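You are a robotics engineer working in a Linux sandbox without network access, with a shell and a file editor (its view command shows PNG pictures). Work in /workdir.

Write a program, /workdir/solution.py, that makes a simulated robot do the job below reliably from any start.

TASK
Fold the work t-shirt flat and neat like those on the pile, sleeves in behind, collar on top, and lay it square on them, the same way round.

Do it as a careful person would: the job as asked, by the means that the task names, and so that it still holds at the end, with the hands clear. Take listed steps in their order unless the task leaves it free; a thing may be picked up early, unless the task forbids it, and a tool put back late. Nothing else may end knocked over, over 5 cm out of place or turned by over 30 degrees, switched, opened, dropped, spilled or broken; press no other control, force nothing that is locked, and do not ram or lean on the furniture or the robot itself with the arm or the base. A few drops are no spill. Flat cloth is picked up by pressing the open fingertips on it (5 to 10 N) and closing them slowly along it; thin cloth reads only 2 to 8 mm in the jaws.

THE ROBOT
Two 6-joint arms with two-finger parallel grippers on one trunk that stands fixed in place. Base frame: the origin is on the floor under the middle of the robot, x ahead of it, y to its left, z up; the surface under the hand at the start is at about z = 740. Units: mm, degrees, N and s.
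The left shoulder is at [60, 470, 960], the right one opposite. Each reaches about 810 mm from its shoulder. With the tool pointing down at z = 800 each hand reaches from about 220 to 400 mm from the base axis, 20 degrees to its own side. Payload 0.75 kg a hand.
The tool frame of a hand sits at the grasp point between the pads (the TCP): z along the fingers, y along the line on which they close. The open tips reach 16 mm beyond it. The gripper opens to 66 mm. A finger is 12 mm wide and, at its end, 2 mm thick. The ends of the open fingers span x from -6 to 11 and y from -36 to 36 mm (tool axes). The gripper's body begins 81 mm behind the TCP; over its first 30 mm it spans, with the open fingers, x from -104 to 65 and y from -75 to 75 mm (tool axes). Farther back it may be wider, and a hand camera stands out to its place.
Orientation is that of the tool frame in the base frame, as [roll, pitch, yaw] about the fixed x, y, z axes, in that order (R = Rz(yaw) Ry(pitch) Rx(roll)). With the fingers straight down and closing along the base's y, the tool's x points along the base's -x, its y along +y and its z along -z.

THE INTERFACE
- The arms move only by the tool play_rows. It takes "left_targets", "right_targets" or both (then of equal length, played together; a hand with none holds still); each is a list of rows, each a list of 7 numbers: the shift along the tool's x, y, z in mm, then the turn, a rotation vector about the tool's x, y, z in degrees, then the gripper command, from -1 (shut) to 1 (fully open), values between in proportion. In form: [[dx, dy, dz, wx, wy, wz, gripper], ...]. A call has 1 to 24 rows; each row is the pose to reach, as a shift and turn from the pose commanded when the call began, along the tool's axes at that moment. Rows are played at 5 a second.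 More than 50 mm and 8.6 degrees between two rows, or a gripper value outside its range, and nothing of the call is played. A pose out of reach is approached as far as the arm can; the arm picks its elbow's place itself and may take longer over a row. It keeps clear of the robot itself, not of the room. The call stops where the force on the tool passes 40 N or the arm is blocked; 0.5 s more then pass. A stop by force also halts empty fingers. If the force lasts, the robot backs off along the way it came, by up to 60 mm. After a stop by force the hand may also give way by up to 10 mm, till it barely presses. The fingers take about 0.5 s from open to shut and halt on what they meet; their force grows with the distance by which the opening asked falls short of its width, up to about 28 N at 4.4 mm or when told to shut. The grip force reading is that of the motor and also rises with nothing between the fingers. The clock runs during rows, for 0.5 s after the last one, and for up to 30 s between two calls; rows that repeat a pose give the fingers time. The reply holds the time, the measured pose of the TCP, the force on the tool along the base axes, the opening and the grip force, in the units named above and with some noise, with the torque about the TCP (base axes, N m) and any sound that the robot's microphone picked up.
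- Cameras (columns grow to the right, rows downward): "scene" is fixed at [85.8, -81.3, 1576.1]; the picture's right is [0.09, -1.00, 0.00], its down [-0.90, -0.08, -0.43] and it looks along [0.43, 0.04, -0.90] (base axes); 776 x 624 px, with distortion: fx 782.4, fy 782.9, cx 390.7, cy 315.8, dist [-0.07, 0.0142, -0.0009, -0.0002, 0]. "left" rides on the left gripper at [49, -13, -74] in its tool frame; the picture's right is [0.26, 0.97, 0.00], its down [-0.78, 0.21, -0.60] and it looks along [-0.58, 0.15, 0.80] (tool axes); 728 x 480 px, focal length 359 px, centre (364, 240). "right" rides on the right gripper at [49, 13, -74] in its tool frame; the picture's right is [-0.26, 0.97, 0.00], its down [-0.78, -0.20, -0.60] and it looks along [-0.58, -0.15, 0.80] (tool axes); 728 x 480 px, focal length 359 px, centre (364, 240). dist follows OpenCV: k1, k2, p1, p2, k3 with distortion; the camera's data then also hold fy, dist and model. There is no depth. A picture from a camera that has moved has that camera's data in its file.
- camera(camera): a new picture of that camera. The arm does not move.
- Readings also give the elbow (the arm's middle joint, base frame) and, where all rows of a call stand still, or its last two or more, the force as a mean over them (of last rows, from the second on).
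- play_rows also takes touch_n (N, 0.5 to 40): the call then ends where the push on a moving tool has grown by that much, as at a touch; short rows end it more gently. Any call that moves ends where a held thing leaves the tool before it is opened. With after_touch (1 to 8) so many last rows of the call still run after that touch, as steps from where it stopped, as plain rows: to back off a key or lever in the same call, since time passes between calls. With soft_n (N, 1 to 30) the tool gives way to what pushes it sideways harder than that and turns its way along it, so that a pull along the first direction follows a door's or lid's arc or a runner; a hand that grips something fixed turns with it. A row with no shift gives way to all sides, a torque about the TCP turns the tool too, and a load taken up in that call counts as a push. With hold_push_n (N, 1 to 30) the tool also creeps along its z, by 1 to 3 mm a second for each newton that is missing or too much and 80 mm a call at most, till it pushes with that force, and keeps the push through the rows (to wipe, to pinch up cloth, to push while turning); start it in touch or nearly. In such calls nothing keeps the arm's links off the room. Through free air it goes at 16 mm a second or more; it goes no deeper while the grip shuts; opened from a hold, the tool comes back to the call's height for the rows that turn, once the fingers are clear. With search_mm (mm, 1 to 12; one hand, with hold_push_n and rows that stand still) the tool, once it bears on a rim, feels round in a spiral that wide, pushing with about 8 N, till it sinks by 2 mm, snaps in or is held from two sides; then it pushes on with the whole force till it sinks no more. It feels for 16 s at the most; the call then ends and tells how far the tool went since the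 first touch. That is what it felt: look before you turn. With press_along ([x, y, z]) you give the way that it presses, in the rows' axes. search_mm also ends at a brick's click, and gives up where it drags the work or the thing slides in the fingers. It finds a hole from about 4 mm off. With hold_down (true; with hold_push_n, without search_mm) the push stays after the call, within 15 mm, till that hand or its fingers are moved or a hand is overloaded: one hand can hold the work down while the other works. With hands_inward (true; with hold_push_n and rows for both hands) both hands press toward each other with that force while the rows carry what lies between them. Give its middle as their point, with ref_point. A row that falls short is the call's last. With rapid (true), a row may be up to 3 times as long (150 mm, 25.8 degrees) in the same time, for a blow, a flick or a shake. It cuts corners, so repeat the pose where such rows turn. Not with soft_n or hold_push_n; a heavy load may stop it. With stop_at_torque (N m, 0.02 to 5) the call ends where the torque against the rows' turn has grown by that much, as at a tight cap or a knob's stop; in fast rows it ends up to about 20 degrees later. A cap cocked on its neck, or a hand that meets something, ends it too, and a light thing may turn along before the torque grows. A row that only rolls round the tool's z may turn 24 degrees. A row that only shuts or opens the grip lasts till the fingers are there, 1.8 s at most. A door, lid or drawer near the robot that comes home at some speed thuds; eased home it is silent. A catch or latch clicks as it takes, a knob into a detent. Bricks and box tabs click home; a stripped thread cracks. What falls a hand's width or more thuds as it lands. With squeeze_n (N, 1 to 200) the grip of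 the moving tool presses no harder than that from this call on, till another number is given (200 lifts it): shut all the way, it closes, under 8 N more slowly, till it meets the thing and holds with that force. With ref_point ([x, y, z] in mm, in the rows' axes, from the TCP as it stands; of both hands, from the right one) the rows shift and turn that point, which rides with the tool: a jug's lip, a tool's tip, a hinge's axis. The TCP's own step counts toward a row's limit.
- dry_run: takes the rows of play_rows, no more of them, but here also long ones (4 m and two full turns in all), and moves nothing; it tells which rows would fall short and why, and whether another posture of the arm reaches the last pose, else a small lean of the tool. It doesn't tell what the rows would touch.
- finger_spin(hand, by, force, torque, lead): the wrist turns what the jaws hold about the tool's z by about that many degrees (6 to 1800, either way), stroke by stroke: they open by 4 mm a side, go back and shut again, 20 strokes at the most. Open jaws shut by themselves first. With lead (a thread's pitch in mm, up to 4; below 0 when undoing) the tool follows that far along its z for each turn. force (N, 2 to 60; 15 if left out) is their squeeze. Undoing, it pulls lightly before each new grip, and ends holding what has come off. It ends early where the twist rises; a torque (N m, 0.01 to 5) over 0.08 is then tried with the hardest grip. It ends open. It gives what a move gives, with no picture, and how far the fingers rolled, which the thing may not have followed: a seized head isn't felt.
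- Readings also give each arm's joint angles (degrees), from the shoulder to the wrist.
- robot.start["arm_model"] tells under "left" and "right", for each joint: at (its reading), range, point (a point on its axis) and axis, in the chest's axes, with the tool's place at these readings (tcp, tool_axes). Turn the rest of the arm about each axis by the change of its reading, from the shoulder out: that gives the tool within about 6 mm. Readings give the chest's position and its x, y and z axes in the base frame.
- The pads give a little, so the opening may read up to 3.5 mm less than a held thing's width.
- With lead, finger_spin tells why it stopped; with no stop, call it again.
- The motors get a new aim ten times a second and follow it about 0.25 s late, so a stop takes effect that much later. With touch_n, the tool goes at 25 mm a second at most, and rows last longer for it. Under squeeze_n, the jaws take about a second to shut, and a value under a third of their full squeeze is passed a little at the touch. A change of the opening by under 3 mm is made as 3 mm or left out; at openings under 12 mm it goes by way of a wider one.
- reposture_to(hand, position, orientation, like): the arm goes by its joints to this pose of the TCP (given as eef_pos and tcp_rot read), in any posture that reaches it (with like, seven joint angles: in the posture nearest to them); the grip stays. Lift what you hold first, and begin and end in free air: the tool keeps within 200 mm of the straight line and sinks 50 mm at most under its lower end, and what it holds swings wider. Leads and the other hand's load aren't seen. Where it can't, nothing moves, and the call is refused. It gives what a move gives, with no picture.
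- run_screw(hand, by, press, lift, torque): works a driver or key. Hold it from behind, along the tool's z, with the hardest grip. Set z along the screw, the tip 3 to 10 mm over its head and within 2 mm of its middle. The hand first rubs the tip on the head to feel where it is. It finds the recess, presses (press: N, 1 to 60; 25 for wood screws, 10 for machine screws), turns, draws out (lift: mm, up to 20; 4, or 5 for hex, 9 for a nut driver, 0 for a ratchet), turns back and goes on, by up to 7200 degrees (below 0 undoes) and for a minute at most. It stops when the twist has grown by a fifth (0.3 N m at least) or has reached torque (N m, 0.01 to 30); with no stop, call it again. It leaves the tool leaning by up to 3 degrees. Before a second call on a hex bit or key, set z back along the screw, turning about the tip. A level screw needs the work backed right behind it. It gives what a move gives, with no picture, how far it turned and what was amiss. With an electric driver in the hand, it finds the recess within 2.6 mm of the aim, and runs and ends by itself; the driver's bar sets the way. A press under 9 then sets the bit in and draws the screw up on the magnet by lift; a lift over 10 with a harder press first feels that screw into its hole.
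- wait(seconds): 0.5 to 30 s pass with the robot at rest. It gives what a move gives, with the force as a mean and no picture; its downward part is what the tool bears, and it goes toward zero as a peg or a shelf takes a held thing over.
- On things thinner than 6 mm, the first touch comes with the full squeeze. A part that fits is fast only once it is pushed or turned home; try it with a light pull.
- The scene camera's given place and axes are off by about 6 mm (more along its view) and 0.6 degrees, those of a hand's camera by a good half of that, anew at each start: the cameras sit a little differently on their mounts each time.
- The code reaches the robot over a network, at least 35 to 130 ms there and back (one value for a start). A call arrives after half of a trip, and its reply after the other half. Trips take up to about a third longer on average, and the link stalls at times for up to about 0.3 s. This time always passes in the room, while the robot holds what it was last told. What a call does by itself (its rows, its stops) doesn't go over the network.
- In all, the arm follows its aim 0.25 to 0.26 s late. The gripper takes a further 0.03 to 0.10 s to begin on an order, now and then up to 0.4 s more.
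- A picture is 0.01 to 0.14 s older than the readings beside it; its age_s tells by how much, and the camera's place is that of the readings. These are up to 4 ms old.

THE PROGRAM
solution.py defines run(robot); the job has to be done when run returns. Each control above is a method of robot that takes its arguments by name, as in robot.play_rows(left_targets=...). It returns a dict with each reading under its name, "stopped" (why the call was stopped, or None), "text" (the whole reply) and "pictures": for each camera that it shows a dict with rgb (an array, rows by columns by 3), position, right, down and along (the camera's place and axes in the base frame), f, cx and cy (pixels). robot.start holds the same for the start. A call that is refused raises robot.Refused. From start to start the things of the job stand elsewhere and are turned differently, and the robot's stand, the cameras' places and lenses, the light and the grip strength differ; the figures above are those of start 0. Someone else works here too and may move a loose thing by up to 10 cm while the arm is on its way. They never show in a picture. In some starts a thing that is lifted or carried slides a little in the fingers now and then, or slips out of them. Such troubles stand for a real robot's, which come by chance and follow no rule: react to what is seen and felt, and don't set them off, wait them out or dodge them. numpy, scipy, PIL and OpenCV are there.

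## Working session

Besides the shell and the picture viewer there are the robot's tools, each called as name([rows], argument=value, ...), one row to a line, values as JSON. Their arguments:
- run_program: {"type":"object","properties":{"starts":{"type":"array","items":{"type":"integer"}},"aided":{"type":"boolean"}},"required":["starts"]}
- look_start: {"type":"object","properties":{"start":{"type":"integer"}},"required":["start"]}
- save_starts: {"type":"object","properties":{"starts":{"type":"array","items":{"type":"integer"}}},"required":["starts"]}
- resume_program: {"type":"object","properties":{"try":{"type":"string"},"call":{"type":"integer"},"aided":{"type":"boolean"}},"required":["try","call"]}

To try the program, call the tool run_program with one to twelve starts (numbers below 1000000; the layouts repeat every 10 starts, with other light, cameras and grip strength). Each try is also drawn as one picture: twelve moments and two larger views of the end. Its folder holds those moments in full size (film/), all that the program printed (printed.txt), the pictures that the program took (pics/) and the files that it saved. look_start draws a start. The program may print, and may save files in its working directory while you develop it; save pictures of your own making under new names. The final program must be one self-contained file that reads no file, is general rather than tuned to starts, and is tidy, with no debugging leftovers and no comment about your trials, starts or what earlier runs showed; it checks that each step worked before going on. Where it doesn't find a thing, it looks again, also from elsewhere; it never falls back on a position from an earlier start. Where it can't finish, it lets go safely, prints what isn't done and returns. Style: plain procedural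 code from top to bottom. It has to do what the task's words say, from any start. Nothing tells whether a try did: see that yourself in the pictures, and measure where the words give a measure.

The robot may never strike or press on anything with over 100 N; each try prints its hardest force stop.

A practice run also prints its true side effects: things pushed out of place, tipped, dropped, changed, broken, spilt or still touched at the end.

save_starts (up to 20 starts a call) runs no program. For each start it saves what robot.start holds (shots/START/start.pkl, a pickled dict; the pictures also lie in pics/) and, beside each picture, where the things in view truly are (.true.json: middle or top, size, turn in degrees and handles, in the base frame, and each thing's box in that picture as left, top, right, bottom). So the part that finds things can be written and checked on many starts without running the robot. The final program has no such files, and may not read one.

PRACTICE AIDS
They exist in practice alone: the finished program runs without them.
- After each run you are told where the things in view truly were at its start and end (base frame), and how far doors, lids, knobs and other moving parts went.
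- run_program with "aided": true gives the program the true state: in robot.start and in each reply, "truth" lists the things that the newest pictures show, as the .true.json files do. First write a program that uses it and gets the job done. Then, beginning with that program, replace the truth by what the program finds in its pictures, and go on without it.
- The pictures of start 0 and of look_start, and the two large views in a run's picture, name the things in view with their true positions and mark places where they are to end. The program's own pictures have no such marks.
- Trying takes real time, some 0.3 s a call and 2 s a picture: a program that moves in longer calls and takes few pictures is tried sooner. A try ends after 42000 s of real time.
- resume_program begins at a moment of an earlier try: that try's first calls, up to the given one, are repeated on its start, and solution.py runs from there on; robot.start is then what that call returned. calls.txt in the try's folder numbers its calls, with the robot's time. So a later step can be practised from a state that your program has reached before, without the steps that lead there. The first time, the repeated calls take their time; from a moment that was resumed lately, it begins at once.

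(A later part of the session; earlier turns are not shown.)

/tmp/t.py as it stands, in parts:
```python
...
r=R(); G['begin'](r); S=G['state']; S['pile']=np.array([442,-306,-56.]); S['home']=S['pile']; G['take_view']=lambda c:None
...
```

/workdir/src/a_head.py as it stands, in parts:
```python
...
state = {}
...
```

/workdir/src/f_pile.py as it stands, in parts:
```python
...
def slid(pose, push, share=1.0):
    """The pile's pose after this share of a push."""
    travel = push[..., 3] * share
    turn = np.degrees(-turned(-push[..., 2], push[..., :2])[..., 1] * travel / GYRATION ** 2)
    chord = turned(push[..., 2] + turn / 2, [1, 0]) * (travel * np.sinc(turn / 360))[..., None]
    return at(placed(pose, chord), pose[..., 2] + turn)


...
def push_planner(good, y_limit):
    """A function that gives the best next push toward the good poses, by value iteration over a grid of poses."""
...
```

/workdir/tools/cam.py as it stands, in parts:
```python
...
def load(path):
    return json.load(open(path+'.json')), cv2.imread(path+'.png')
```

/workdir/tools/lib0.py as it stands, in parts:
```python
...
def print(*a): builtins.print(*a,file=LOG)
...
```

```bash
cd /workdir && cat src/d_find.py src/e_hands.py
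```

```text
# ---------------------------------------------------------------- finding the pile and the shirt

# Outline of a folded shirt, its collar toward +x.
PILE_OUTLINE = np.array([[-173, -136], [147, -136], [173, -72], [160, -35], [160, 35], [173, 72], [147, 136],
                         [-173, 136]], float)


def outline_points(polygon, gap=12):
    """Points along an anticlockwise polygon, and the outward normals there."""
    points, normals = [], []
    for a, b in zip(polygon, np.roll(polygon, -1, axis=0)):
        length = np.linalg.norm(b - a)
        count = max(1, round(length / gap))
        points += [a + (b - a) * (i + 0.5) / count for i in range(count)]
        normals += [turned(-90, b - a) / length] * count
    return np.array(points), np.array(normals)


def pose_grid(centre, spans, steps):
    ranges = [c + np.arange(-span, span + step / 2, step) for c, span, step in zip(centre, spans, steps)]
    return np.stack(np.meshgrid(*ranges), -1).reshape(-1, 3)


def fit_pile(views, top, near=None):
    """The pose of the pile, as (x, y, direction of the collar), and the share of its outline that shows."""
    chart = chart_of(views, TABLE + 6, top)

    def scores(poses, margin, gap):
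        points, normals = outline_points(PILE_OUTLINE, gap)
        smooth = cv2.GaussianBlur(chart, (0, 0), margin / CELL / 2)
        parts = [(lookup(smooth, placed(some[:, None], points - margin * normals))
                  - lookup(smooth, placed(some[:, None], points + margin * normals))).mean(1) / 2
                 for some in np.array_split(poses, len(poses) // 4000 + 1)]
        return np.concatenate(parts)

    poses = pose_grid((480, -250, 0), (260, 450, 90), (14, 14, 6)) if near is None else \
        pose_grid(near, (130, 130, 36), (10, 10, 4))
    pose = poses[scores(poses, 18, 40).argmax()]
    best = []
    for pose in [pose] + ([pose + [0, 0, 180]] if near is None else []):
        for margin, size in ((10, 4), (5, 1.5)):
            poses = pose_grid(pose, (5 * size, 5 * size, 1.5 * size), (size, size, 0.3 * size))
            score = scores(poses, margin, 12)
            pose = poses[score.argmax()]
        best.append((score.max(), np.array([*pose[:2], wrap(pose[2])])))
    score, pose = max(best, key=lambda pair: pair[0])
    return pose, score


def shirt_mask(views, pile):
    """The map cells of the largest piece of cloth beside the pile."""
    chart = chart_of(views, TABLE + 5)
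    hidden = np.zeros(chart.shape, np.uint8)
    outline = placed(pile, [[180, 142], [-180, 142], [-180, -142], [180, -142]])
    for view in views:
        eye = view['position']
        shadow = eye[:2] + (outline - eye[:2]) * (eye[2] - TABLE) / (eye[2] - PILE_TOP)
        hull = cv2.convexHull(cell_of(np.r_[outline, shadow])[:, ::-1].astype(np.int32))
        cv2.fillConvexPoly(hidden, hull, 1)
    cloth = (chart > 0.3) & (cv2.dilate(hidden, disc(5)) == 0) & (MAP_XY[..., 0] > 150) & (MAP_XY[..., 0] < 820)
    cloth = cv2.morphologyEx(cloth.astype(np.uint8), cv2.MORPH_OPEN, disc(2))
    contours = cv2.findContours(cloth, cv2.RETR_EXTERNAL, cv2.CHAIN_APPROX_NONE)[0]
    largest = max(contours, key=cv2.contourArea, default=None)
    if largest is None or cv2.contourArea(largest) * CELL ** 2 < 10000:
        raise Trouble('the shirt was not seen')
    return cv2.drawContours(np.zeros_like(cloth), [largest], 0, 1, -1)


def border_of(mask):
    """The border of a mask as points, anticlockwise."""
    contour = max(cv2.findContours(mask, cv2.RETR_EXTERNAL, cv2.CHAIN_APPROX_NONE)[0], key=len)[:, 0]
    points = MAP_XY[contour[:, 1], contour[:, 0]]
    return points if cv2.contourArea(points.astype(np.float32), True) > 0 else points[::-1]


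def place_at(mask, tip):
    """Where to pinch an end of the cloth, and the direction from that end into the cloth."""
    inside = MAP_XY[mask > 0]
    inward = bearing(inside[np.linalg.norm(inside - tip, axis=1) < 45].mean(0) - tip)
    return tip + 22 * way(inward), inward


def tips_of(mask, toward):
    """The ends that stick out, best first. Ends that lie toward the given vector count more."""
    border = border_of(mask)
    body = cv2.morphologyEx(mask, cv2.MORPH_OPEN, disc(17))
    jutting = np.minimum(lookup(cv2.distanceTransform(1 - body, cv2.DIST_L2, 5), border) * CELL, 60)
    score = np.linalg.norm(border - MAP_XY[mask > 0].mean(0), axis=1) + jutting + border @ toward
    tips = []
    while len(tips) < 6 and score.max() > -np.inf:
        tips.append(border[score.argmax()])
        score[np.linalg.norm(border - tips[-1], axis=1) < 90] = -np.inf
    return tips


def corners_of(mask, radius, sharpness):
    """The border, and the indices on it of corners where cloth fills less than this share of a disc."""
    border, kernel = border_of(mask), disc(round(radius / CELL))
    filled = lookup(cv2.filter2D(mask.astype(np.float32), -1, kernel / kernel.sum()), border)
    least = np.min([np.roll(filled, i) for i in range(-8, 9)], axis=0)
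    return border, np.flatnonzero((filled == least) & (filled < sharpness))


def seam_chart(view, level):
    """Thin dark lines in the cloth, as complex numbers whose angle is twice that of the line's normal."""
    cloth = cv2.erode((sample(view, view['kind'], MAP_XY, level) > 0.5).astype(np.uint8), disc(3))
    grey = sample(view, view['grey'], MAP_XY, level)
    xx, xy, yy = (gaussian_filter(grey, 1.3, order=order) for order in ((2, 0), (1, 1), (0, 2)))
    across = xx - yy + 2j * xy
    dark = np.maximum(xx + yy + np.abs(across), 0)
    noise = np.median(dark[cloth > 0]) if cloth.any() else 1
    return gaussian_filter(np.tanh((dark / (3 * noise + 1e-6)) ** 2) * cloth * np.exp(1j * np.angle(across)), 1.3)


def collar_scores(seams, poses):
    """How well both edges of the collar's front band show. A pose is the middle between the collar's peaks
    and the direction of the head."""
    t = np.radians(np.linspace(-78, 78, 25))
    best = -1
    for depth in (46, 53, 60, 67, 74, 81):
        arcs = [np.stack([-(depth + band) * np.cos(t) ** 1.1, (73 + band) * np.sin(t)], -1) for band in (0, 20)]
        normals = np.angle(np.concatenate([np.gradient(arc, axis=0) @ [1j, -1] for arc in arcs]))
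        found = lookup(seams, placed(poses[:, None], np.concatenate(arcs)))
        best = np.maximum(best, (found * np.exp(-2j * (normals + np.radians(poses[:, 2:])))).real.mean(1))
    return best


def find_collar(views, mask):
    """The collar's pose, the shirt's border and the indices on it of the collar's peaks, the wearer's left first.
    None unless the collar lies on the border, front up."""
    border, corners = corners_of(mask, 20, 0.47)
    pairs = [(a, b) for a in corners for b in corners
             if 125 < np.linalg.norm(border[b] - border[a]) < 175 and (b - a) % len(border) < 130]
    if not pairs:
        return None
    poses = np.array([[*(border[a] + border[b]) / 2, bearing(border[b] - border[a]) - 90] for a, b in pairs])
    near = (poses[:, None] + pose_grid((0, 0, 0), (8, 8, 6), (4, 4, 3))).reshape(-1, 3)
    scores = np.max([collar_scores(seam_chart(view, TABLE + 5), near).reshape(len(poses), -1) for view in views], (0, 2))
    note('collar', poses[scores.argmax()], scores.max())  #D
    return (poses[scores.argmax()], border, pairs[scores.argmax()]) if scores.max() > 0.23 else None


def find_shoulders(views, mask):
    """For each hand the end of its shoulder and the direction from there to the collar, if both lie free."""
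    found = find_collar(views, mask)
    if not found:
        return {}
    collar, border, peaks = found
    ends = {}
    for hand, peak, side in zip(HANDS, peaks, (-1, 1)):
        seam = border[(peak + side * np.arange(120)) % len(border)]
        seam = seam[:np.argmax(np.linalg.norm(seam - seam[0], axis=1) > 147) + 1]
        heading = bearing(seam[0] - seam[-1])
        slope = side * wrap(heading - collar[2]) + 90
        bulge = np.abs((seam - seam[0]) @ way(heading + 90)).max()
        note('shoulder', hand, seam[-1], heading, 'slope', slope, 'bulge', bulge)  #D
        if len(seam) < 40 or bulge > 14 or not 0 < slope < 55:
            return {}
        ends[hand] = (seam[-1] + 7 * way(heading - 90 * side), heading)
    return ends


def find_fold(mask):
    """For each hand a place near its end of the shirt's far edge, and the direction from there along that edge."""
    border = border_of(mask)
    middle = MAP_XY[mask > 0].mean(0)
    far = border[(border[:, 0] > middle[0] + 60) & (np.abs(border[:, 1] - middle[1]) < 150)]
    if len(far) < 100:
        raise Trouble('the shirt is not folded across')
    slope, offset = np.polyfit(far[:, 1], far[:, 0], 1)
    line = np.array([offset, 0, -np.degrees(np.arctan(slope))])
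    along = relative(line, border)
    along = along[along[:, 0] > -25, 1]
    return {'left': (placed(line, [-14, along.max() - 25]), line[2] - 90),
            'right': (placed(line, [-14, along.min() + 25]), line[2] + 90)}


def measure_half(views, mask):
    """The pose of the shirt folded in half (middle of the fold, direction of the collar) and its length."""
    found = find_collar(views, mask)
    if not found:
        raise Trouble('the collar does not lie on top')
    collar, border, _ = found
    near = border - collar[:2]
    fold = near[(near[:, 0] > 250) & (np.abs(near[:, 1]) < 165)]
    if len(fold) < 100:
        raise Trouble('the shirt is not folded across')
    slope, offset = np.polyfit(fold[:, 1], fold[:, 0], 1)
    direction, length = 180 - np.degrees(np.arctan(slope)), offset / np.hypot(1, slope)
    waviness = np.abs(fold[:, 0] - slope * fold[:, 1] - offset).max()
    note('half', collar, 'direction', direction, 'length', length, 'skew', wrap(collar[2] - direction), 'wavy', waviness)  #D
    return np.array([*(collar[:2] - length * way(direction)), direction]), length



# ---------------------------------------------------------------- looking and pinching

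# From here a hand, rolled right round, looks down on the table and leaves the scene camera's view free.
LOOKOUT = {'left': (np.array([380.0, 260, 1320]), 168, 40), 'right': (np.array([400.0, -420, 1330]), -168, 38)}
CAMERA = {'left': np.array([49, -13, -74]), 'right': np.array([49, 13, -74])}


def look(aside=(0, 0, 0)):
    """Views of the table from the scene camera and from both empty hands."""
    ways = {hand: [goal(p + aside, azimuth(hand, p + aside) + roll, lean, 1), goal(), goal()]
            for hand, (p, roll, lean) in LOOKOUT.items()}
    move(rapid=True, **ways)
    return [view for view in map(take_view, ('scene', 'left', 'right')) if view]


def reading_error(hand):
    """How far the fingertips are shifted and turned from where they are read, as the hand's camera last told."""
    if take_view(hand) is None:
        note('no registration', hand)  #D
    turn, shift = np.split(state['change'][hand], 2)
    to_tips = tool_axes(state[hand][3], state[hand][4:6]) @ ([0, 0, TIP] - CAMERA[hand])
    error = (shift + Rotation.from_rotvec(turn, degrees=True).apply(to_tips) - to_tips) * [1, 1, 0]
    note('reading error', hand, error, turn)  #D
    return error, turn


def pinch_pose(hand, xy, heading, level=TABLE, slant=0):
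    """The pose nearest to this heading and slant in which both fingertips get to the place, or None."""
    out = azimuth(hand, xy)
    for cost in range(0, 100, 3):
        for swing in range(-cost, cost + 1, 3):
            for tilt in {slant + cost - abs(swing), slant - cost + abs(swing)}:
                head = out + wrap(heading + swing - out)
                lean = tilt * way(head)
                p = at(xy, level) - TIP * pointing(lean)
                if abs(tilt) <= 42 and abs(head - out) < 165 and reaches(hand, p + at(8 * way(out), 0), lean) \
                        and reaches(hand, p + [0, 0, 50], lean) and clears(p, head, lean):
                    return p, head, lean
    return None


def pinch(poses, opening=1, lift=45):
    """Presses the open fingertips on the cloth at the given poses, closes them and lifts a little."""
    move(rapid=True, **{hand: [goal(p + [0, 0, 200], head, lean, opening)] for hand, (p, head, lean) in poses.items()})
    move(**{hand: [goal(p + [0, 0, 150], lean=lean), goal(), goal()] for hand, (p, _, lean) in poses.items()})
    places, ways = {}, {}
    for hand, (p, head, lean) in poses.items():
        error, turn = reading_error(hand)
        places[hand] = p - error
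        ways[hand] = [goal(p - error + [0, 0, rise], head - turn[2], lean + [turn[1], -turn[0]]) for rise in (70, 35, 35)]
    move(**ways)
    free = {hand: upward_force(hand) for hand in poses}
    move(step=15, **{hand: [goal(p + aim(hand) - measured(hand))] for hand, p in places.items()})
    press(free)
    for hand in poses:  #D
        note('pinch', hand, 'miss', measured(hand) - places[hand])  #D
    shut(poses)
    shift(poses, [0, 0, lift])
    check_hold(poses)


def let_go():
    """Lowers whatever cloth is held onto the table, opens both hands and raises them."""
    for hand in HANDS:
        try:
            if state[hand][6] < -0.9 and width(hand) > 0.6 and aim(hand)[2] > 900:
                move(**{hand: [goal(at(np.maximum(aim(hand)[:2], [330, -600]), 860), lean=0)]})
            release([hand])
        except Trouble:
            continue
```

```bash
cd /workdir && cat src/f_pile.py src/g_steps.py src/z_run.py
```

```text
# ---------------------------------------------------------------- sliding the pile
# Both hands must reach it for the last fold, so it is slid nearer, and back again afterwards.

PILE_HALF = np.array([186.0, 143.0])
GYRATION = 122.0

# Pushes square on a side of the pile, in its own frame: point of contact, direction, travel of its middle.
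PUSHES = np.array([[*((along * way(side + 90) - way(side)) * PILE_HALF), side, travel]
                   for side in (0, 90, 180, -90) for along in (-0.66, -0.48, -0.3, -0.14, 0, 0.14, 0.3, 0.48, 0.66)
                   for travel in (20, 35, 50, 70, 95, 125, 160, 200)])


def slid(pose, push, share=1.0):
    """The pile's pose after this share of a push."""
    travel = push[..., 3] * share
    turn = np.degrees(-turned(-push[..., 2], push[..., :2])[..., 1] * travel / GYRATION ** 2)
    chord = turned(push[..., 2] + turn / 2, [1, 0]) * (travel * np.sinc(turn / 360))[..., None]
    return at(placed(pose, chord), pose[..., 2] + turn)


def edge(poses, direction):
    """How far the pile extends in this direction."""
    return poses[..., :2] @ way(direction) + np.abs(turned(direction - poses[..., 2], [1, 0])) @ PILE_HALF


def can_push(poses, pushes, y_limit):
    """Whether the right hand has reach and room for the pushes, and the pile keeps off the platform and the shirt."""
    fine = True
    for share in (0, 0.5, 1):
        now = slid(poses, pushes, share)
        ahead = turned(now[..., 2] + pushes[..., 2], [1, 0])
        tip = placed(now, pushes[..., :2]) - (30 if share == 0 else 0) * ahead
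        span = np.linalg.norm(tip - 28 * ahead - SHOULDER['right'][:2], axis=-1)
        fine = fine & (span > 200) & (span < 588) & (tip[..., 0] > 245 + 10 * ahead[..., 0]) \
            & (tip[..., 1] > state['home'][1] - 300) & (tip[..., 1] < y_limit + 10) \
            & (edge(now, 180) < np.maximum(max(-190, edge(state['home'], 180)), edge(poses, 180) + 3)) \
            & (edge(now, 90) < np.maximum(y_limit, edge(poses, 90) + 3))
    return fine


def push_planner(good, y_limit):
    """A function that gives the best next push toward the good poses, by value iteration over a grid of poses."""
    low, step, shape = np.array([330.0, -540, -96]), np.array([10.0, 10, 4]), (25, 38, 38)
    grid = low + step * np.moveaxis(np.indices(shape), 0, -1).reshape(-1, 3)
    pushes = PUSHES[np.abs(slid(np.zeros(3), PUSHES)[:, 2]) < 62]
    cost, many = 1 + pushes[:, 3] / 400, 12.0

    def outcomes(poses, pushes):
        cell = np.rint((slid(poses, pushes) - low) / step).astype(int)
        fine = can_push(poses, pushes, y_limit) & ((cell >= 0) & (cell < shape)).all(-1)
        return np.where(fine, np.ravel_multi_index(np.moveaxis(cell, -1, 0), shape, mode='clip'), -1).astype(np.int32)

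    moves, done = np.array([outcomes(grid, push) for push in pushes]), good(grid)
    value = np.append(np.where(done, 0, many), np.inf)
    for _ in range(12):
        to_go = np.where(done, 0, np.minimum(many, np.min([c + value[m] for c, m in zip(cost, moves)], axis=0)))
        value[:-1] = gaussian_filter(to_go.reshape(shape), 0.55, mode='nearest').ravel()

    def best_push(pose):
        total = cost + value[outcomes(pose, pushes)]
        if total.min() == np.inf:
            raise Trouble('there is no room to push the pile')
        return pushes[total.argmin()]

    return best_push


def push_pile(pose, push, slack):
    """Pushes the foot of the pile with both fingertips of the right hand, taking it to lie this much inside the
    pile's outline. Gives the pose that the pile should then have."""
    poses = slid(pose, push, np.linspace(0, 1, 7))
    tips, directions = placed(poses, push[:2]), poses[:, 2] + push[2]
    outs = np.array([azimuth('right', tip) for tip in tips])
    heads = directions + 360 * np.round((outs[3] - directions[3]) / 360)
    if np.abs(heads - outs).max() > 160:
        heads -= 180 * np.sign(heads[3] - outs[3])
    error, turn = np.zeros(3), np.zeros(3)

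    def tips_at(i, beyond, height):
        for tilt in (18, 13, 8, 4):
            lean = tilt * way(directions[i])
            p = at(tips[i] + beyond * way(directions[i]), TABLE + height) - TIP * pointing(lean) - error
            if reaches('right', p, lean) and clears(p, heads[i], lean):
                break
        return goal(p, heads[i] - turn[2], lean + [turn[1], -turn[0]], 1)

    move(rapid=True, right=[tips_at(0, -30, 220)])
    move(right=[tips_at(0, -30, 160), goal(), goal()])
    error, turn = reading_error('right')
    for gap in (30, 55):
        move(right=[tips_at(0, -gap, 70), tips_at(0, -gap, 35), tips_at(0, -gap, 10), goal()])
        if measured('right')[2] - aim('right')[2] < 10:
            break
    else:
        raise Trouble('the fingers found no room beside the pile')
    note('push', push, 'lag', measured('right') - aim('right'))  #D
    move(step=25, right=[tips_at(i, slack - 6, 10) for i in range(6)] + [tips_at(6, slack, 10), goal(), tips_at(6, -30, 14)])
    move(right=[tips_at(6, -35, 140)])
    return poses[-1]


def see_pile(expected=None, top=PILE_TOP):
    """Finds the pile, looking from other places too if need be. Gives the views."""
    for aside in ((0, 0, 0), (30, 70, -30), (-20, -70, -30)):
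        views = look(aside)
        pose, score = fit_pile(views, top, expected)
        note('pile', pose, score)  #D
        if score > 0.4:
            state['pile'] = pose
            return views
    raise Trouble('the pile was not found')


def slide_pile(good, y_limit, top=PILE_TOP):
    """Pushes the pile, keeping it right of y_limit, until good(its pose)."""
    best_push = None if good(state['pile']) else push_planner(good, y_limit)
    slack = dict.fromkeys(PUSHES[:, 2], 0)
    for _ in range(16):
        if good(state['pile']):
            return
        push = best_push(state['pile'])
        expected = push_pile(state['pile'], push, slack[push[2]])
        note('pile expected', expected, 'slack', slack[push[2]])  #D
        see_pile(expected, top)
        short = (placed(expected, push[:2]) - placed(state['pile'], push[:2])) @ way(expected[2] + push[2])
        slack[push[2]] = np.clip(slack[push[2]] + 0.7 * short, -12, 30)
    if not good(state['pile']):
        raise Trouble('the pile did not slide to its place')


def out_of_the_way(poses):
    return (edge(poses, 90) < -165) & (poses[..., 0] < max(465, state['home'][0] + 15))


def within_reach(poses):
    """Whether both hands can lay the last fold on a pile that lies so."""
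    def span(hand, r):
        return np.linalg.norm(placed(poses, r) - SHOULDER[hand][:2], axis=-1)

    return (span('left', [-175, -165]) < 770) & (span('left', [-175, 120]) < 722) & (edge(poses, 90) < -55) \
        & (placed(poses, [-175, -165])[..., 0] > 195) & (poses[..., 0] < 472)


def back_home(poses):
    home = state['home']
    return (np.linalg.norm(poses[..., :2] - home[:2], axis=-1) < 31) & (np.abs(poses[..., 2] - home[2]) < 19)


# ---------------------------------------------------------------- spreading the shirt

def see_shirt():
    """Views, and the shirt's cells on the map. A pile that someone has moved belongs where it is now."""
    before = state['pile']
    views = see_pile(before)
    if np.linalg.norm(state['pile'][:2] - before[:2]) > 30:
        state['home'] = state['home'] + state['pile'] - before
    move(rapid=True, left=[goal([390, 470, 1290], 165, 30), goal(), goal()])
    views += filter(None, [take_view('left')])
    return views, shirt_mask(views, state['pile'])


def first_reachable(hand, mask, tips):
    for tip in tips:
        pose = pinch_pose(hand, *place_at(mask, tip))
        if pose:
            return pose
    raise Trouble(f'the {hand} hand reaches no end of the shirt')


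def fetch(mask):
    """Brings the shirt's right end to where the left hand reaches it."""
    pinch({'right': first_reachable('right', mask, tips_of(mask, [0, -3]))})
    move(right=[goal(aim('right') + [0, 0, 120]), goal([390, 130, 1280], 60, 0), goal([380, 130, 1120]),
                goal([320, -90, 790], 90, 0)])
    release(['right'])


def lay_out_long(pose):
    """Hangs the shirt from one of its ends and lays it along the table's front, that end to the right."""
    pinch({'left': pose})
    p = aim('left')
    move(left=[goal(p + [0, 0, 120]), goal([380, np.clip(p[1], 150, 480), 1250], -30, 0), goal([335, 640, 1480], -30)])
    check_hold(['left'])
    move(left=[goal([330, 620, 1430]), goal([320, -40, 790], -60, 0)])
    release(['left'])


def stretch_out(mask):
    """Lifts the shirt by its right end and by the far corner of its left end, so that it falls open, and lays it
    down away from the robot."""
    right = first_reachable('right', mask, tips_of(mask, [0, -3])[:2])
    border, corners = corners_of(mask, 40, 0.42)
    spans = np.linalg.norm(border[corners] - right[0][:2], axis=1)
    ends = border[corners][spans > min(625, 0.93 * spans.max(initial=0))]
    left = first_reachable('left', mask, sorted(ends, key=lambda p: -p[0]))
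    gap = np.linalg.norm(left[0] - right[0])
    note('rope', left[0], right[0], gap)  #D
    pinch({'left': left, 'right': right})
    y = -105 + np.clip(gap - 20, 300, 670)
    move(left=[goal([290, y, 900]), goal([260, y, 1230], -60, 30), goal([260, y, 1150]), goal([370, y, 930], lean=0),
               goal([530, y - 10, 850])],
         right=[goal([300, -80, 900]), goal([260, -105, 1230], 30, 30), goal([260, -105, 1150]),
                goal([410, -105, 930], lean=0), goal([640, -105, 820])])
    check_hold(HANDS)
    move(left=[goal(aim('left') + [0, -15, -50])], right=[goal(aim('right') + [-5, 15, -25])])
    release(HANDS)


def spread_out(toward):
    """Works the shirt open, beginning with an end that lies toward the given vector, until its collar and
    shoulders show. Gives the poses for pinching the shoulders."""
    for _ in range(3):
        slide_pile(out_of_the_way, 50)
        mask = see_shirt()[1]
        pose = pinch_pose('left', *place_at(mask, tips_of(mask, toward)[0]))
        if pose:
            lay_out_long(pose)
            break
        fetch(mask)
        toward = [0, -3]
    mask = see_shirt()[1]
    for _ in range(2):
        checkpoint('unspread')  #D
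        stretch_out(mask)
        views, mask = see_shirt()
        poses = {hand: pinch_pose(hand, *end) for hand, end in find_shoulders(views, mask).items()}
        if poses and all(poses.values()):
            return poses
    raise Trouble('the shirt did not fall open')


# ---------------------------------------------------------------- folding

def fold_in_half(shoulders):
    """Hangs the shirt from its shoulders and lays it down in a U: the lower half first, the upper half back over it."""
    fold, drop, y_left, y_right = 595, 292, 352, -42

    def both(*waypoints):
        leans = [least_lean('right', np.array([x, y_right, z]), np.zeros(2)) for x, z in waypoints]
        move(left=[goal([x, y_left, z], -90, lean * [1, -1]) for (x, z), lean in zip(waypoints, leans)],
             right=[goal([x, y_right, z], 90, lean) for (x, z), lean in zip(waypoints, leans)])
        check_hold(HANDS)

    pinch(shoulders, opening=0.1)
    shift(HANDS, [0, 0, 130])
    both((400, 1200), (330, 1380), (270, 1405))
    both((262, 1400), (260, 1390), (300, 1330), (400, 1280), (fold + 40, 773 + drop), (fold, 758 + drop),
         (fold - 0.7 * drop, 758 + 0.7 * drop), (fold - drop - 5, 775))
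    release(HANDS)


def smooth_out(mask):
    """Hangs the half-folded shirt from the ends of its fold, so that its wrinkles drop out, and draws it flat."""
    ends = find_fold(mask)
    poses = {hand: pinch_pose(hand, *ends[hand]) for hand in HANDS}
    if not all(poses.values()):
        raise Trouble('the fold is out of reach')
    gathered = sum(18 * abs(np.sin(np.radians(poses[hand][1] - ends[hand][1]))) for hand in HANDS)
    half_span = (np.linalg.norm(ends['left'][0] - ends['right'][0]) - gathered + 8) / 2
    note('fold ends', ends, poses, half_span)  #D

    def both(*waypoints):
        ways = {}
        for hand, side in zip(HANDS, (1, -1)):
            head = poses[hand][1] - ends[hand][1] - 90 * side
            ways[hand] = [tips_to(hand, [x, 215 + side * half_span, z], head) for x, z in waypoints]
        move(**ways)
        check_hold(HANDS)

    pinch(poses, opening=0.5)
    both((480, 950), (330, 1155), (238, 1150))
    take_view('scene')  #D
    both((238, 1145), (242, 1105), (268, 1040), (440, 895), (592, 760))
    release(HANDS)


def take_fold_line(half, length):
    """Pinches all layers at two places on the right fold line. Gives how far these lie from the cross fold."""
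    for extra in (0, 12, 20):
        along = {'left': 18, 'right': min(length - 65, 638 - length) - extra}
        poses = {hand: pinch_pose(hand, placed(half, [along[hand], 147]), half[2] - 190, slant=21) for hand in HANDS}
        if not all(poses.values()):
            raise Trouble('the fold line is out of reach')
        pinch(poses, lift=18)
        note('widths', width('left'), width('right'), along)  #D
        if width('right') > 5.2 - extra / 20:
            return along
        shift(HANDS, [0, 0, -14])
        release(HANDS)
    raise Trouble('the right hand does not get all layers')


def fold_onto_pile(half, length):
    """Lifts the half-folded shirt along its right fold line, so that this side hangs behind, carries it over the
    pile and lays it down in a U, which turns the left side under."""
    pile = state['pile']
    head = pile[2] + 170
    move(rapid=True, **{hand: [goal(at(placed(pile, [u, 125]), 960), head, 0), goal(), goal()]
                        for hand, u in zip(HANDS, (-170, 110))})
    errors = {hand: reading_error(hand)[0] for hand in HANDS}
    move(rapid=True, left=[goal([480, 200, 1050], 0, 0)], right=[goal([400, -250, 1050], 30, 0)])

    along = take_fold_line(half, length)
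    ends = {'left': along['left'] - length / 2 - 5, 'right': along['right'] - length / 2 + 5}
    half_span = (ends['right'] - ends['left']) / 2
    middle = (aim('left') + aim('right'))[:2] / 2
    shift(HANDS, [0, 0, 60])
    swing = [(0, middle + [0, 60], 1000), (20, (450, 130), 1200), (55, (480, 60), 1270), (90, (500, -50), 1280)]
    move(**{hand: [goal(at(centre + side * half_span * way(turn), z), turn - 10, 21 * way(-10))
                   for turn, centre, z in swing] for hand, side in zip(HANDS, (1, -1))})
    check_hold(HANDS)

    def lay(step, *waypoints):
        move(step, **{hand: [tips_to(hand, at(placed(pile, [ends[hand], v]), PILE_TOP + height) - errors[hand], head)
                             for v, height in waypoints] for hand in HANDS})
        check_hold(HANDS)

    lay(45, (120, 490), (115, 485))
    checkpoint('hang')  #D
    take_view('scene')  #D
    lay(35, (10, 455), (-95, 370), (-150, 326), (-150, 280))
    take_view('scene'); report()  #D
    lay(30, (-120, 250), (-10, 140), (100, 32), (128, 14))
    release(HANDS)


def pat_down():
    """Presses the folds of the laid shirt flat with the open fingertips."""
    places = [(-150, -85, 0), (-150, 0, 0), (-150, 85, 0), (-70, 108, 90), (60, 108, 90), (60, -108, 90),
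              (-40, -108, 90), (-120, -112, 90), (-80, -55, 90), (30, -40, 90)]
    for u, v, turn in places:
        xy = placed(state['pile'], [u, v])
        heading = state['pile'][2] + turn
        pose = pinch_pose('right', xy, heading, PILE_TOP + 9)
        if pose:
            p, head, lean = pose
            move(right=[goal(p + [0, 0, 80], head, lean, 0.6), goal(p + [0, 0, 15]), goal(p), goal(p + [0, 0, 1]),
                        goal(p + [0, 0, 80])])
            take_view('scene'); report()  #D


def begin(robot):
    state.update(robot=robot, reply=robot.start, grain=np.zeros(MAP_XY.shape[:2], np.float32),
                 change={hand: np.zeros(6) for hand in HANDS})
    for hand in HANDS:
        adopt_reading(hand, 1)
```

```bash
cd /workdir && ls tools /tmp/*.py; for f in exp.py tools/mk.py tools/hooks.py tools/mock.py tools/dev.py tools/keep.sh /tmp/t.py /tmp/sim.py; do echo "=== $f"; cat $f; done
```

```text
/tmp/b.py
/tmp/c.py
/tmp/collar.py
/tmp/e.py
/tmp/p.py
/tmp/r.py
/tmp/sim.py
/tmp/t.py
/tmp/u.py
/tmp/v.py

tools:
build.py
cam.py
dev.py
fake.py
hooks.py
keep.sh
lib0.py
lib1.py
lib2.py
lib3.py
mk.py
mock.py
mont.py
push3.py
pv.py
reg_test.py
tv.py
zv.py
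=== exp.py
def run(robot):
    try:
        restore(robot)
        views, mask = see_shirt()
        poses = {hand: pinch_pose(hand, *end) for hand, end in find_shoulders(views, mask).items()}
        fold_in_half(poses)
        views, mask = see_shirt()
        checkpoint('half')
        smooth_out(mask)
        views, mask = see_shirt()
        checkpoint('smooth')
        half, length = measure_half(views, mask)
        slide_pile(within_reach, -50)
        state['half'] = half, length
        checkpoint('ready')
        fold_onto_pile(half, length)
        look(); report()
        checkpoint('laid')
    except Exception:
        note(_tb.format_exc())
=== tools/mk.py
# mk.py final | mk.py dev | mk.py exp.py [run:checkpoint ...]
import sys,glob,re,base64
src=''.join(open(f).read() for f in sorted(glob.glob('/workdir/src/*.py')))
if sys.argv[1]=='final':
    out=''.join(l for l in src.splitlines(True) if not l.rstrip().endswith('#D'))
else:
    out=src+open('/workdir/tools/hooks.py').read()
    if sys.argv[1]!='dev':
        out+='RESUME=[]\n'
        for a in sys.argv[2:]:
            run,ck=a.split(':'); f=max(glob.glob(f'/workdir/runs/{run}/ck_{ck}*.bin'),key=lambda f:int(f[:-4].split('_')[-1])); n=f[:-4].split('_')[-1]
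            t=[float(l.split()[1]) for l in open(f'/workdir/runs/{run}/calls.txt') if l.split()[0]==n][0]; print(run,'call',n,'t',t)
            out+=f'RESUME.append(({t},{base64.b64encode(open(f,"rb").read()).decode()!r}))\n'
        out+=open(sys.argv[1]).read()
compile(out,'solution','exec')
open('/workdir/solution.py','w').write(out)
=== tools/hooks.py


import pickle as _pickle, zlib as _zlib, base64 as _b64, traceback as _tb
_LOG = open('log.txt', 'w', buffering=1)
np.set_printoptions(suppress=True, linewidth=200, precision=1)
def note(*a): print(*[round(float(x), 2) if isinstance(x, (float, np.floating)) else x for x in a], file=_LOG)
def trace_move(rows):
    state['n'] = state.get('n', 0) + 1; r = state['reply']
    for h in rows:
        note(f" #{state['n']} t{r['time']:.1f} {h[0]}", np.round(state[h][:6]).astype(int), 'err', np.round(measured(h) - aim(h)).astype(int), 'F', np.round(r[h + '_ft_force']).astype(int), 'w', r[h + '_grip_width'], r[h + '_gripper_force'])
    if r['stopped'] or 'short' in r['text']: note('STOP', r['stopped'], [l for l in r['text'].split('\n') if 'short' in l])
def trace_picture(camera, r):
    state['n'] = state.get('n', 0) + 1
    note(f" #{state['n']} picture", camera)
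    for t in r.get('truth', []):
        if t['name'] == 'work t-shirt':
            state['true_shirt'] = t
            if camera == 'scene': note('  TRUE shirt', np.array(t['own_corners']).astype(int).tolist(), np.array(t['neck']).astype(int).tolist(), t['lies_open'], t['top_z'], 'corners', np.array(t['corners'])[:, :2].astype(int).tolist())
    T = sorted([t for t in r.get('truth', []) if t['name'].startswith('folded')], key=lambda t: t['centre'][2])
    if len(T) == 2:
        state['true_pile'] = np.array([[*t['centre'][:2], t['yaw'] + 90] for t in T])
        if camera == 'right': note('  TRUE pile', *state['true_pile'])
def checkpoint(name):
    d = {k: v for k, v in state.items() if k not in ('robot', 'reply')}; d['grain'] = np.clip(np.rint(d['grain'] * 30), -127, 127).astype(np.int8)
    open(f"ck_{name}_{state['n']}.bin", 'wb').write(_zlib.compress(_pickle.dumps(d))); note('CHECKPOINT', name, state['n'])
def restore(robot):
    """picks the checkpoint whose time fits"""
    blob = _b64.b64decode(min(RESUME, key=lambda r: abs(r[0] - robot.start['time']))[1])
    state.update(_pickle.loads(_zlib.decompress(blob)), robot=robot, reply=robot.start); state['grain'] = state['grain'].astype(np.float32) / 30
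    note('restored', state['n'], robot.start['time'])
def report():
    t = state['true_shirt']; P = state['true_pile'][1]
    note('REPORT corners', relative(P, np.array(t['corners'])[:, :2]).astype(int).tolist(), 'neck', relative(P, t['neck'][:2]), 'own', relative(P, np.array(t['own_corners'])[:, :2]).astype(int).tolist(), 'top', t['top_z'])
=== tools/mock.py
# mock.py run : plays solution.py against the pictures of a run, to catch plain errors
import sys,glob,json,os,cv2,numpy as np
from scipy.spatial.transform import Rotation as Rot
os.chdir('/tmp'); G={}; exec(compile(open('/workdir/solution.py').read(),'solution','exec'),G)
run=sys.argv[1]; F={c:[f for f in sorted(glob.glob(f'/workdir/runs/{run}/pics/*_{c}.png')) if '/000_' not in f] for c in ('scene','left','right')}
class R:
    class Refused(Exception): pass
    def __init__(s):
        s.P={'left':np.array([285.,47,1069]),'right':np.array([309.,-172,1081])}; s.A={h:np.diag([-1.,1,-1]) for h in s.P}; s.g={h:1 for h in s.P}; s.t=0; s.start=s.rep()
    def rep(s):
        r={'time':s.t,'stopped':None,'text':''}
        for h in s.P:
            p=s.P[h].copy(); p[2]=max(p[2],756); r.update({h+'_eef_pos':p,h+'_tcp_rot':Rot.from_matrix(s.A[h]).as_euler('xyz',degrees=True),h+'_grip_width':max(4,33*(s.g[h]+1)),h+'_gripper_force':20,h+'_ft_force':[0,0,0]})
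        return r
    def play_rows(s,rapid=False,**k):
        for h in s.P:
            T=k.get(h+'_targets')
            if T:
                T=np.array(T); assert len(T)<=24; m=3 if rapid else 1
                assert np.linalg.norm(np.diff(np.r_[[[0,0,0]],T[:,:3]],axis=0),axis=1).max()<=50*m and np.abs(T[:,6]).max()<=1
                s.P[h]=s.P[h]+s.A[h]@T[-1,:3]; s.A[h]=s.A[h]@Rot.from_rotvec(T[-1,3:6],degrees=True).as_matrix(); s.g[h]=T[-1,6]; n=len(T)
        s.t+=n*.2+.5; return s.rep()
    def camera(s,camera):
        f=F[camera][0]; c=json.load(open(f[:-4]+'.json')); c['rgb']=cv2.imread(f)[...,::-1].copy(); return {**s.rep(),'pictures':{camera:c}}
G['reading_error']=lambda h:(np.zeros(3),np.zeros(3))
G['run'](R()); print(open('/tmp/log.txt').read())
=== tools/dev.py
import glob,json,os,re,time,sys
for f in sorted(glob.glob('/workdir/src/[a-y]_*.py')): exec(compile(open(f).read(),f,'exec'))
np.set_printoptions(suppress=True,linewidth=200,precision=1)
def picture(f):
    f=f.replace('.png',''); c=json.load(open(f+'.json')); c['rgb']=cv2.imread(f+'.png')[...,::-1].copy(); return c
def pics(run,cam=''): return sorted(glob.glob(f'/workdir/keep/{run}/pics/*{cam}.png'))
def grid(ims,cols):
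    h=max(i.shape[0] for i in ims); w=max(i.shape[1] for i in ims)
    ims=[np.pad(i if i.ndim==3 else np.dstack([i]*3),((0,h-i.shape[0]),(0,w-i.shape[1]),(0,0))) for i in ims]; ims+=[0*ims[0]]*(-len(ims)%cols)
    cv2.imwrite('/workdir/pics/m.png',np.vstack([np.hstack(ims[i:i+cols]) for i in range(0,len(ims),cols)]))
def views_of(files,grain=None):
    state.setdefault('change',{h:np.zeros(6) for h in HANDS})
    out=[]; state['grain']=np.zeros(MAP_XY.shape[:2],np.float32) if grain is None else grain
    class R:
        def camera(s,camera): return {'pictures':{camera:picture(f)}}
    state['robot']=R()
    for f in files:
        v=take_view(f[:-4].split('_')[-1])
        if v is not None: v['file']=f; out.append(v)
    return out
def trace_picture(*a): pass
def photo(views,z=745):
    out=np.zeros(MAP_XY.shape[:2]+(3,),np.uint8); have=np.zeros(MAP_XY.shape[:2],bool)
    for v in views:
        im=cv2.imread(v['file']); k=sample(v,np.abs(v['kind']),MAP_XY,z); k=cv2.morphologyEx((k>.5).astype(np.uint8),cv2.MORPH_CLOSE,disc(3))>0
        b=v['kind']>0; g=130/np.median(im[...,0][b]) if b.any() else 1
        t=np.clip(sample(v,im,MAP_XY,z)*g,0,255).astype(np.uint8); m=(k&~have)|(~have&(out.sum(2)==0)); out[m]=t[m]; have|=k
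    return out
def px(p): return tuple(int(round(x)) for x in cell_of(p)[::-1])
def poly(im,P,c=(0,0,255),closed=True): cv2.polylines(im,[np.array([px(p) for p in P])],closed,c,1)

def note(*a): pass
def trace_move(*a): pass
def checkpoint(*a): pass
import pickle,zlib
def load_ck(run,name):
    f=sorted(glob.glob(f'/workdir/runs/{run}/ck_{name}*.bin'),key=lambda f:int(f[:-4].split('_')[-1]))[-1]
    state.update(pickle.loads(zlib.decompress(open(f,'rb').read()))); state['grain']=state['grain'].astype(np.float32)/30
    return int(f[:-4].split('_')[-1])
def last_look(run,k=-1):
    F=pics(run); i=[i for i,f in enumerate(F) if 'scene' in f and '/000_' not in f][k]; return [f for f in F[i:i+4] if f==F[i] or 'scene' not in f][:3+(len(F)>i+3 and int(F[i+3].split('/')[-1][:3])-int(F[i+2].split('/')[-1][:3])<=3 and 'left' in F[i+3])]
def look_views(run,name,k=-1):
    load_ck(run,name); return views_of(last_look(run,k),state['grain'])
def mark(im,t):
    for i,c in enumerate(t['own_corners']): cv2.circle(im,px(c[:2]),3,(0,255,255) if i<2 else (0,0,255),-1)
    cv2.circle(im,px(t['neck'][:2]),3,(0,255,0),-1)
def look_at(run,ck):
    """views of the last look before this checkpoint"""
    n=load_ck(run,ck); L=[l.split() for l in open(f'/workdir/runs/{run}/log.txt') if re.match(r' #\d+ picture',l)]
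    F=pics(run)[-len(L):]; idx=[i for i,l in enumerate(L) if int(l[0][1:])<=n]; i=max(i for i in idx if L[i][2]=='scene')
    return views_of([F[k] for k in idx if i<=k<i+4 and int(L[k][0][1:])-int(L[i][0][1:])<=4],state['grain'])
def pile_view(v,P,z=800,s=1.0,hu=240,hv=200,box=True):
    r,c=np.mgrid[0:int(2*hu/s),0:int(2*hv/s)]; xy=placed(P,np.stack([hu-r*s,hv-c*s],-1))
    im=cv2.imread(v['file']); b=v['kind']>0; g=150/np.median(im[...,0][b])
    t=np.clip(sample(v,im,xy,z)*g,0,255).astype(np.uint8)
    if box: cv2.rectangle(t,(int((hv-143)/s),int((hu-186)/s)),(int((hv+143)/s),int((hu+186)/s)),(0,0,255),1)
    return t
=== tools/keep.sh
#!/bin/sh
# keep.sh 046 : copies the pictures of these runs to keep/
for d in /workdir/runs/$1_*; do n=$(basename $d); mkdir -p /workdir/keep/$n; cp -rn $d/pics /workdir/keep/$n/; done
=== /tmp/t.py
exec(open('/workdir/tools/mock.py').read().split("G['run'](R())")[0])
r=R(); G['begin'](r); S=G['state']; S['pile']=np.array([442,-306,-56.]); S['home']=S['pile']; G['take_view']=lambda c:None
G['look']()
XY=G['MAP_XY']; mask=((XY[...,0]>280)&(XY[...,0]<585)&(abs(XY[...,1]-155)<225)).astype(np.uint8)
G['fetch'](mask);G['look']()
G['fold_in_half']({'left':G['pinch_pose']('left',np.array([250,208.]),-75),'right':G['pinch_pose']('right',np.array([530,-72.]),166)})
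G['look']()
G['smooth_out'](mask)
G['look']()
G['fold_onto_pile'](np.array([600,215,180.]),362)
print(open('/tmp/log.txt').read())
=== /tmp/sim.py
exec(open('/workdir/tools/dev.py').read())
rng=np.random.default_rng(1)
homes=[(501,-427,21),(399,-268,10),(399,-308,16),(491,-438,-12),(452,-245,10),(385,-465,3),(403,-433,-8),(405,-367,-13),(411,-416,12),(455,-424,-10)]
for h in homes[int(sys.argv[1])::2]:
    state['home']=np.array(h,float)-[12,0,0]; P=[(g,push_planner(g,y)) for g,y in ((out_of_the_way,50),(within_reach,-45),(back_home,150))]
    res=[]
    for t in range(12):
        p=state['home'].copy(); r=[]
        for g,b in P:
            n=0
            try:
                while not g(p) and n<16:
                    q=b(p).copy(); q[3]+=rng.normal(0,7); p=slid(p,q)+rng.normal(0,[4,4,1.5]); n+=1
            except Trouble: n=-1
            r.append(n)
        res.append(r)
    print(h,np.array(res).T.tolist())
```

View /workdir/start0/pics/000_scene.png

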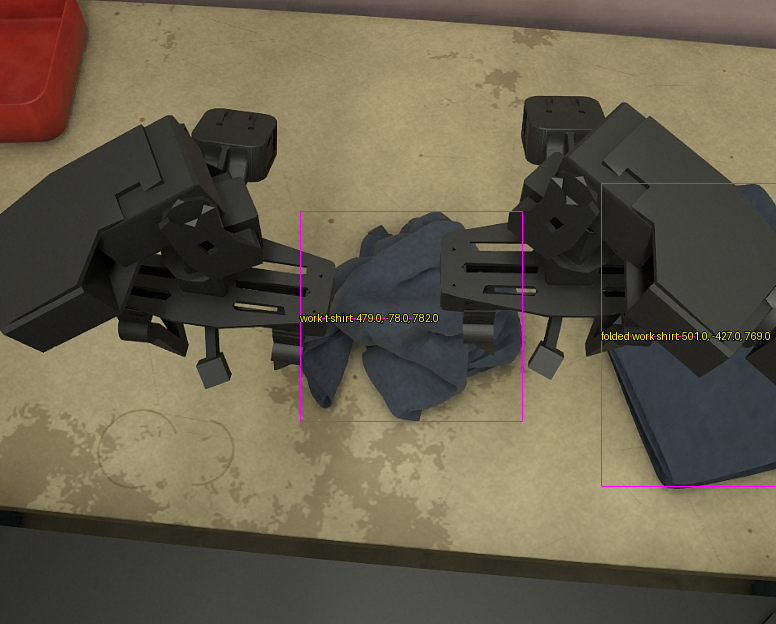

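```bash
cd /workdir && cp /tmp/t.py tools/t_mock.py; cat > tools/sim_push.py <<'EOF'
exec(open('/workdir/tools/dev.py').read())
rng=np.random.default_rng(1)
homes=[(501,-427,21),(399,-268,10),(399,-308,16),(491,-438,-12),(452,-245,10),(385,-465,3),(403,-433,-8),(405,-367,-13),(411,-416,12),(455,-424,-10)]
for h in [homes[int(a)] for a in sys.argv[1].split(',')]:
    t0=time.time()
    state['home']=np.array(h,float)-[float(sys.argv[2]),0,0]; P=[(g,push_planner(g,y)) for g,y in ((out_of_the_way,50),(within_reach,-45),(back_home,150))]
    t0=time.time()-t0; res=[]; shown=0
    for t in range(16):
        p=state['home'].copy(); r=[]
        for g,b in P:
            n=0; tr=[]
            try:
                while not g(p) and n<16:
                    q=b(p).copy(); tr.append((p.round().tolist(),q.round().tolist())); q[3]+=rng.normal(0,7); p=slid(p,q)+rng.normal(0,[4,4,1.5]); n+=1
            except Trouble: n=-1
            if (n<0 or n>9) and shown<2 and len(sys.argv)>3: shown+=1; print(g.__name__,*tr,p,sep='\n   ')
            r.append(n)
        res.append(r)
    print(h,round(t0),np.array(res).T.tolist())
EOF
(python3 tools/sim_push.py 1 12 v > /tmp/a.txt &  python3 tools/sim_push.py 6 12 v > /tmp/b.txt; wait); cat /tmp/a.txt /tmp/b.txt; grep -h -E "^(push|pile)" runs/046_start36/log.txt runs/047_start37/log.txt | head -80
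```

```text
back_home
   ([464.0, -302.0, -56.0], [186.0, 43.0, 180.0, 20.0])
   ([457.0, -287.0, -52.0], [186.0, -69.0, 180.0, 70.0])
   ([427.0, -235.0, -69.0], [-186.0, -94.0, 0.0, 125.0])
   ([516.0, -336.0, -18.0], [-123.0, 143.0, -90.0, 70.0])
   ([515.0, -427.0, 24.0], [-186.0, -20.0, 0.0, 50.0])
   ([553.0, -409.0, 28.0], [-186.0, 94.0, 0.0, 20.0])
   [ 569.6 -402.4   20.7]
back_home
   ([464.0, -325.0, -55.0], [186.0, 43.0, 180.0, 35.0])
   ([447.0, -295.0, -51.0], [-186.0, -69.0, 0.0, 35.0])
   ([477.0, -314.0, -44.0], [186.0, -20.0, 180.0, 35.0])
   ([460.0, -297.0, -48.0], [-186.0, -69.0, 0.0, 20.0])
   ([481.0, -316.0, -41.0], [123.0, -143.0, 90.0, 50.0])
   ([511.0, -272.0, -15.0], [-123.0, 143.0, -90.0, 95.0])
   ([519.0, -359.0, 28.0], [26.0, -143.0, 90.0, 160.0])
   ([419.0, -225.0, 46.0], [56.0, 143.0, -90.0, 20.0])
   ([431.0, -239.0, 39.0], [-123.0, -143.0, 90.0, 70.0])
   ([405.0, -178.0, 7.0], [-0.0, 143.0, -90.0, 70.0])
   ([410.0, -240.0, 10.0], [-123.0, 143.0, -90.0, 20.0])
   ([414.0, -245.0, 14.0], [-26.0, -143.0, 90.0, 50.0])
   ([398.0, -197.0, 10.0], [26.0, 143.0, -90.0, 50.0])
   [ 402.5 -242.5    7. ]
(399, -268, 10) 24 [[1, 1, 1, 1, 1, 1, 1, 1, 1, 1, 1, 1, 1, 1, 1, 1], [4, 6, 3, 3, 4, 5, 5, 4, 3, 5, 4, 14, 4, 3, 3, 11], [4, 8, -1, 5, 5, 6, 6, 5, 13, 10, 7, 9, 9, 7, 4, 5]]
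within_reach
   ([391.0, -433.0, -8.0], [-56.0, -143.0, 90.0, 160.0])
   ([465.0, -290.0, -43.0], [-186.0, 69.0, 0.0, 35.0])
   ([494.0, -313.0, -55.0], [-186.0, 20.0, 0.0, 20.0])
   ([510.0, -324.0, -59.0], [186.0, -69.0, 180.0, 70.0])
   ([490.0, -268.0, -78.0], [-186.0, 0.0, 0.0, 70.0])
   ([509.0, -343.0, -77.0], [-186.0, 0.0, 0.0, 70.0])
   ([531.0, -412.0, -76.0], [186.0, -69.0, 180.0, 50.0])
   ([524.0, -369.0, -86.0], [-186.0, 20.0, 0.0, 95.0])
   ([521.0, -466.0, -92.0], [-186.0, -69.0, 0.0, 20.0])
   ([520.0, -486.0, -90.0], [186.0, 43.0, 180.0, 200.0])
   [ 463.5 -299.2  -55.3]
back_home
   ([465.0, -296.0, -58.0], [-186.0, 69.0, 0.0, 125.0])
   ([498.0, -427.0, -95.0], [-186.0, -43.0, 0.0, 50.0])
   ([497.0, -486.0, -88.0], [186.0, 69.0, 180.0, 160.0])
   ([436.0, -340.0, -45.0], [-186.0, -43.0, 0.0, 20.0])
   ([457.0, -360.0, -40.0], [-89.0, 143.0, -90.0, 70.0])
   ([430.0, -423.0, -15.0], [56.0, 143.0, -90.0, 20.0])
   ([423.0, -446.0, -19.0], [-89.0, 143.0, -90.0, 35.0])
   ([422.0, -481.0, -5.0], [26.0, -143.0, 90.0, 50.0])
   ([424.0, -412.0, 3.0], [123.0, 143.0, -90.0, 20.0])
   ([425.0, -429.0, -6.0], [56.0, 143.0, -90.0, 20.0])
   ([423.0, -446.0, -11.0], [123.0, -143.0, 90.0, 20.0])
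   [ 418.7 -425.    -0.8]
(403, -433, -8) 23 [[0, 0, 0, 0, 0, 0, 0, 0, 0, 0, 0, 0, 0, 0, 0, 0], [5, 4, 9, 4, 4, 2, 1, 2, 5, 10, 3, 4, 3, 4, 5, 2], [7, 5, 7, 5, 3, 5, 7, 7, 8, 5, 11, 7, 10, 5, 7, 5]]
pile [ 409.5 -435.5   -9.9] 0.65
pile [ 412.  -435.5   -9.6] 0.66
pile [ 412.  -435.5   -9.6] 0.67
push [ -89.3 -143.    90.   125. ] lag [5.7 1.3 0.5]
pile expected [ 475.  -330.9  -52.6]
pile [ 478.  -336.4  -53.8] 0.63
push [186.  -42.9 180.   35. ] lag [3.8 0.8 2.9]
pile expected [ 458.8 -307.2  -59.5]
pile [ 461.3 -301.7  -58.2] 0.69
pile [ 396.  -366.5  -14.7] 0.7
pile [ 396.  -366.5  -14.7] 0.71
pile [ 396.  -366.5  -14.7] 0.7
push [ -55.8 -143.    90.    70. ] lag [3.7 5.1 1.5]
pile expected [ 422.4 -301.9  -29.7]
pile [ 429.4 -287.9  -28.2] 0.67
push [-186.    94.4    0.    50. ] lag [2.2 3.8 5.7]
pile expected [ 469.  -318.1  -46.4]
pile [ 447.  -296.1  -38.9] 0.64
push [-186.    94.4    0.    35. ] lag [2.2 5.3 6.7]
pile expected [ 471.6 -320.9  -51.6]
pile [ 454.6 -298.4  -43.3] 0.65
push [-186.    94.4    0.    20. ] lag [2.1 4.1 7.7]
pile expected [ 468.3 -313.   -50.5]
pile [ 456.3 -299.5  -44.5] 0.64
push [-186.    94.4    0.    20. ] lag [3.4 3.1 6.7]
pile expected [ 469.6 -314.3  -51.8]
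pile [ 460.1 -301.8  -45.8] 0.64
push [186.  -68.6 180.   20. ] lag [ 3.4  6.7 -0.9]
pile expected [ 446.8 -286.9  -51.1]
pile [ 441.3 -285.4  -51.1] 0.66
push [-186.    68.6    0.    35. ] lag [2.2 3.7 7.6]
pile expected [ 461.  -314.3  -60.3]
pile [ 447.  -292.8  -54.2] 0.61
push [-186.    68.6    0.    20. ] lag [0.9 4.6 7.9]
pile expected [ 458.  -309.5  -59.5]
pile [ 448.  -294.   -54.6] 0.61
push [-186.    68.6    0.    20. ] lag [-0.1  3.3  7.7]
pile expected [ 458.8 -310.8  -59.9]
pile [ 449.8 -294.8  -56.2] 0.61
push [-186.    42.9    0.    20. ] lag [0.2 5.4 6.7]
pile expected [ 460.4 -311.7  -59.5]
pile [ 454.9 -304.7  -58.2] 0.62
```

```bash
cd /workdir && ls shots/1 shots/1/pics 2>/dev/null; python3 - <<'EOF'
import pickle,cv2,numpy as np
ims=[]
for s in (1,4,2,7,0,5):
    d=pickle.load(open(f'shots/{s}/start.pkl','rb'))
    ims.append(cv2.resize(np.asarray(d['pictures']['scene']['rgb'])[...,::-1],(582,468)))
cv2.imwrite('pics/m.png',np.vstack([np.hstack(ims[:3]),np.hstack(ims[3:])]))
EOF
```

```text
shots/1:
pics
start.pkl

shots/1/pics:
000_left.json
000_left.png
000_left.true.json
000_right.json
000_right.png
000_right.true.json
000_scene.json
000_scene.png
000_scene.true.json
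```

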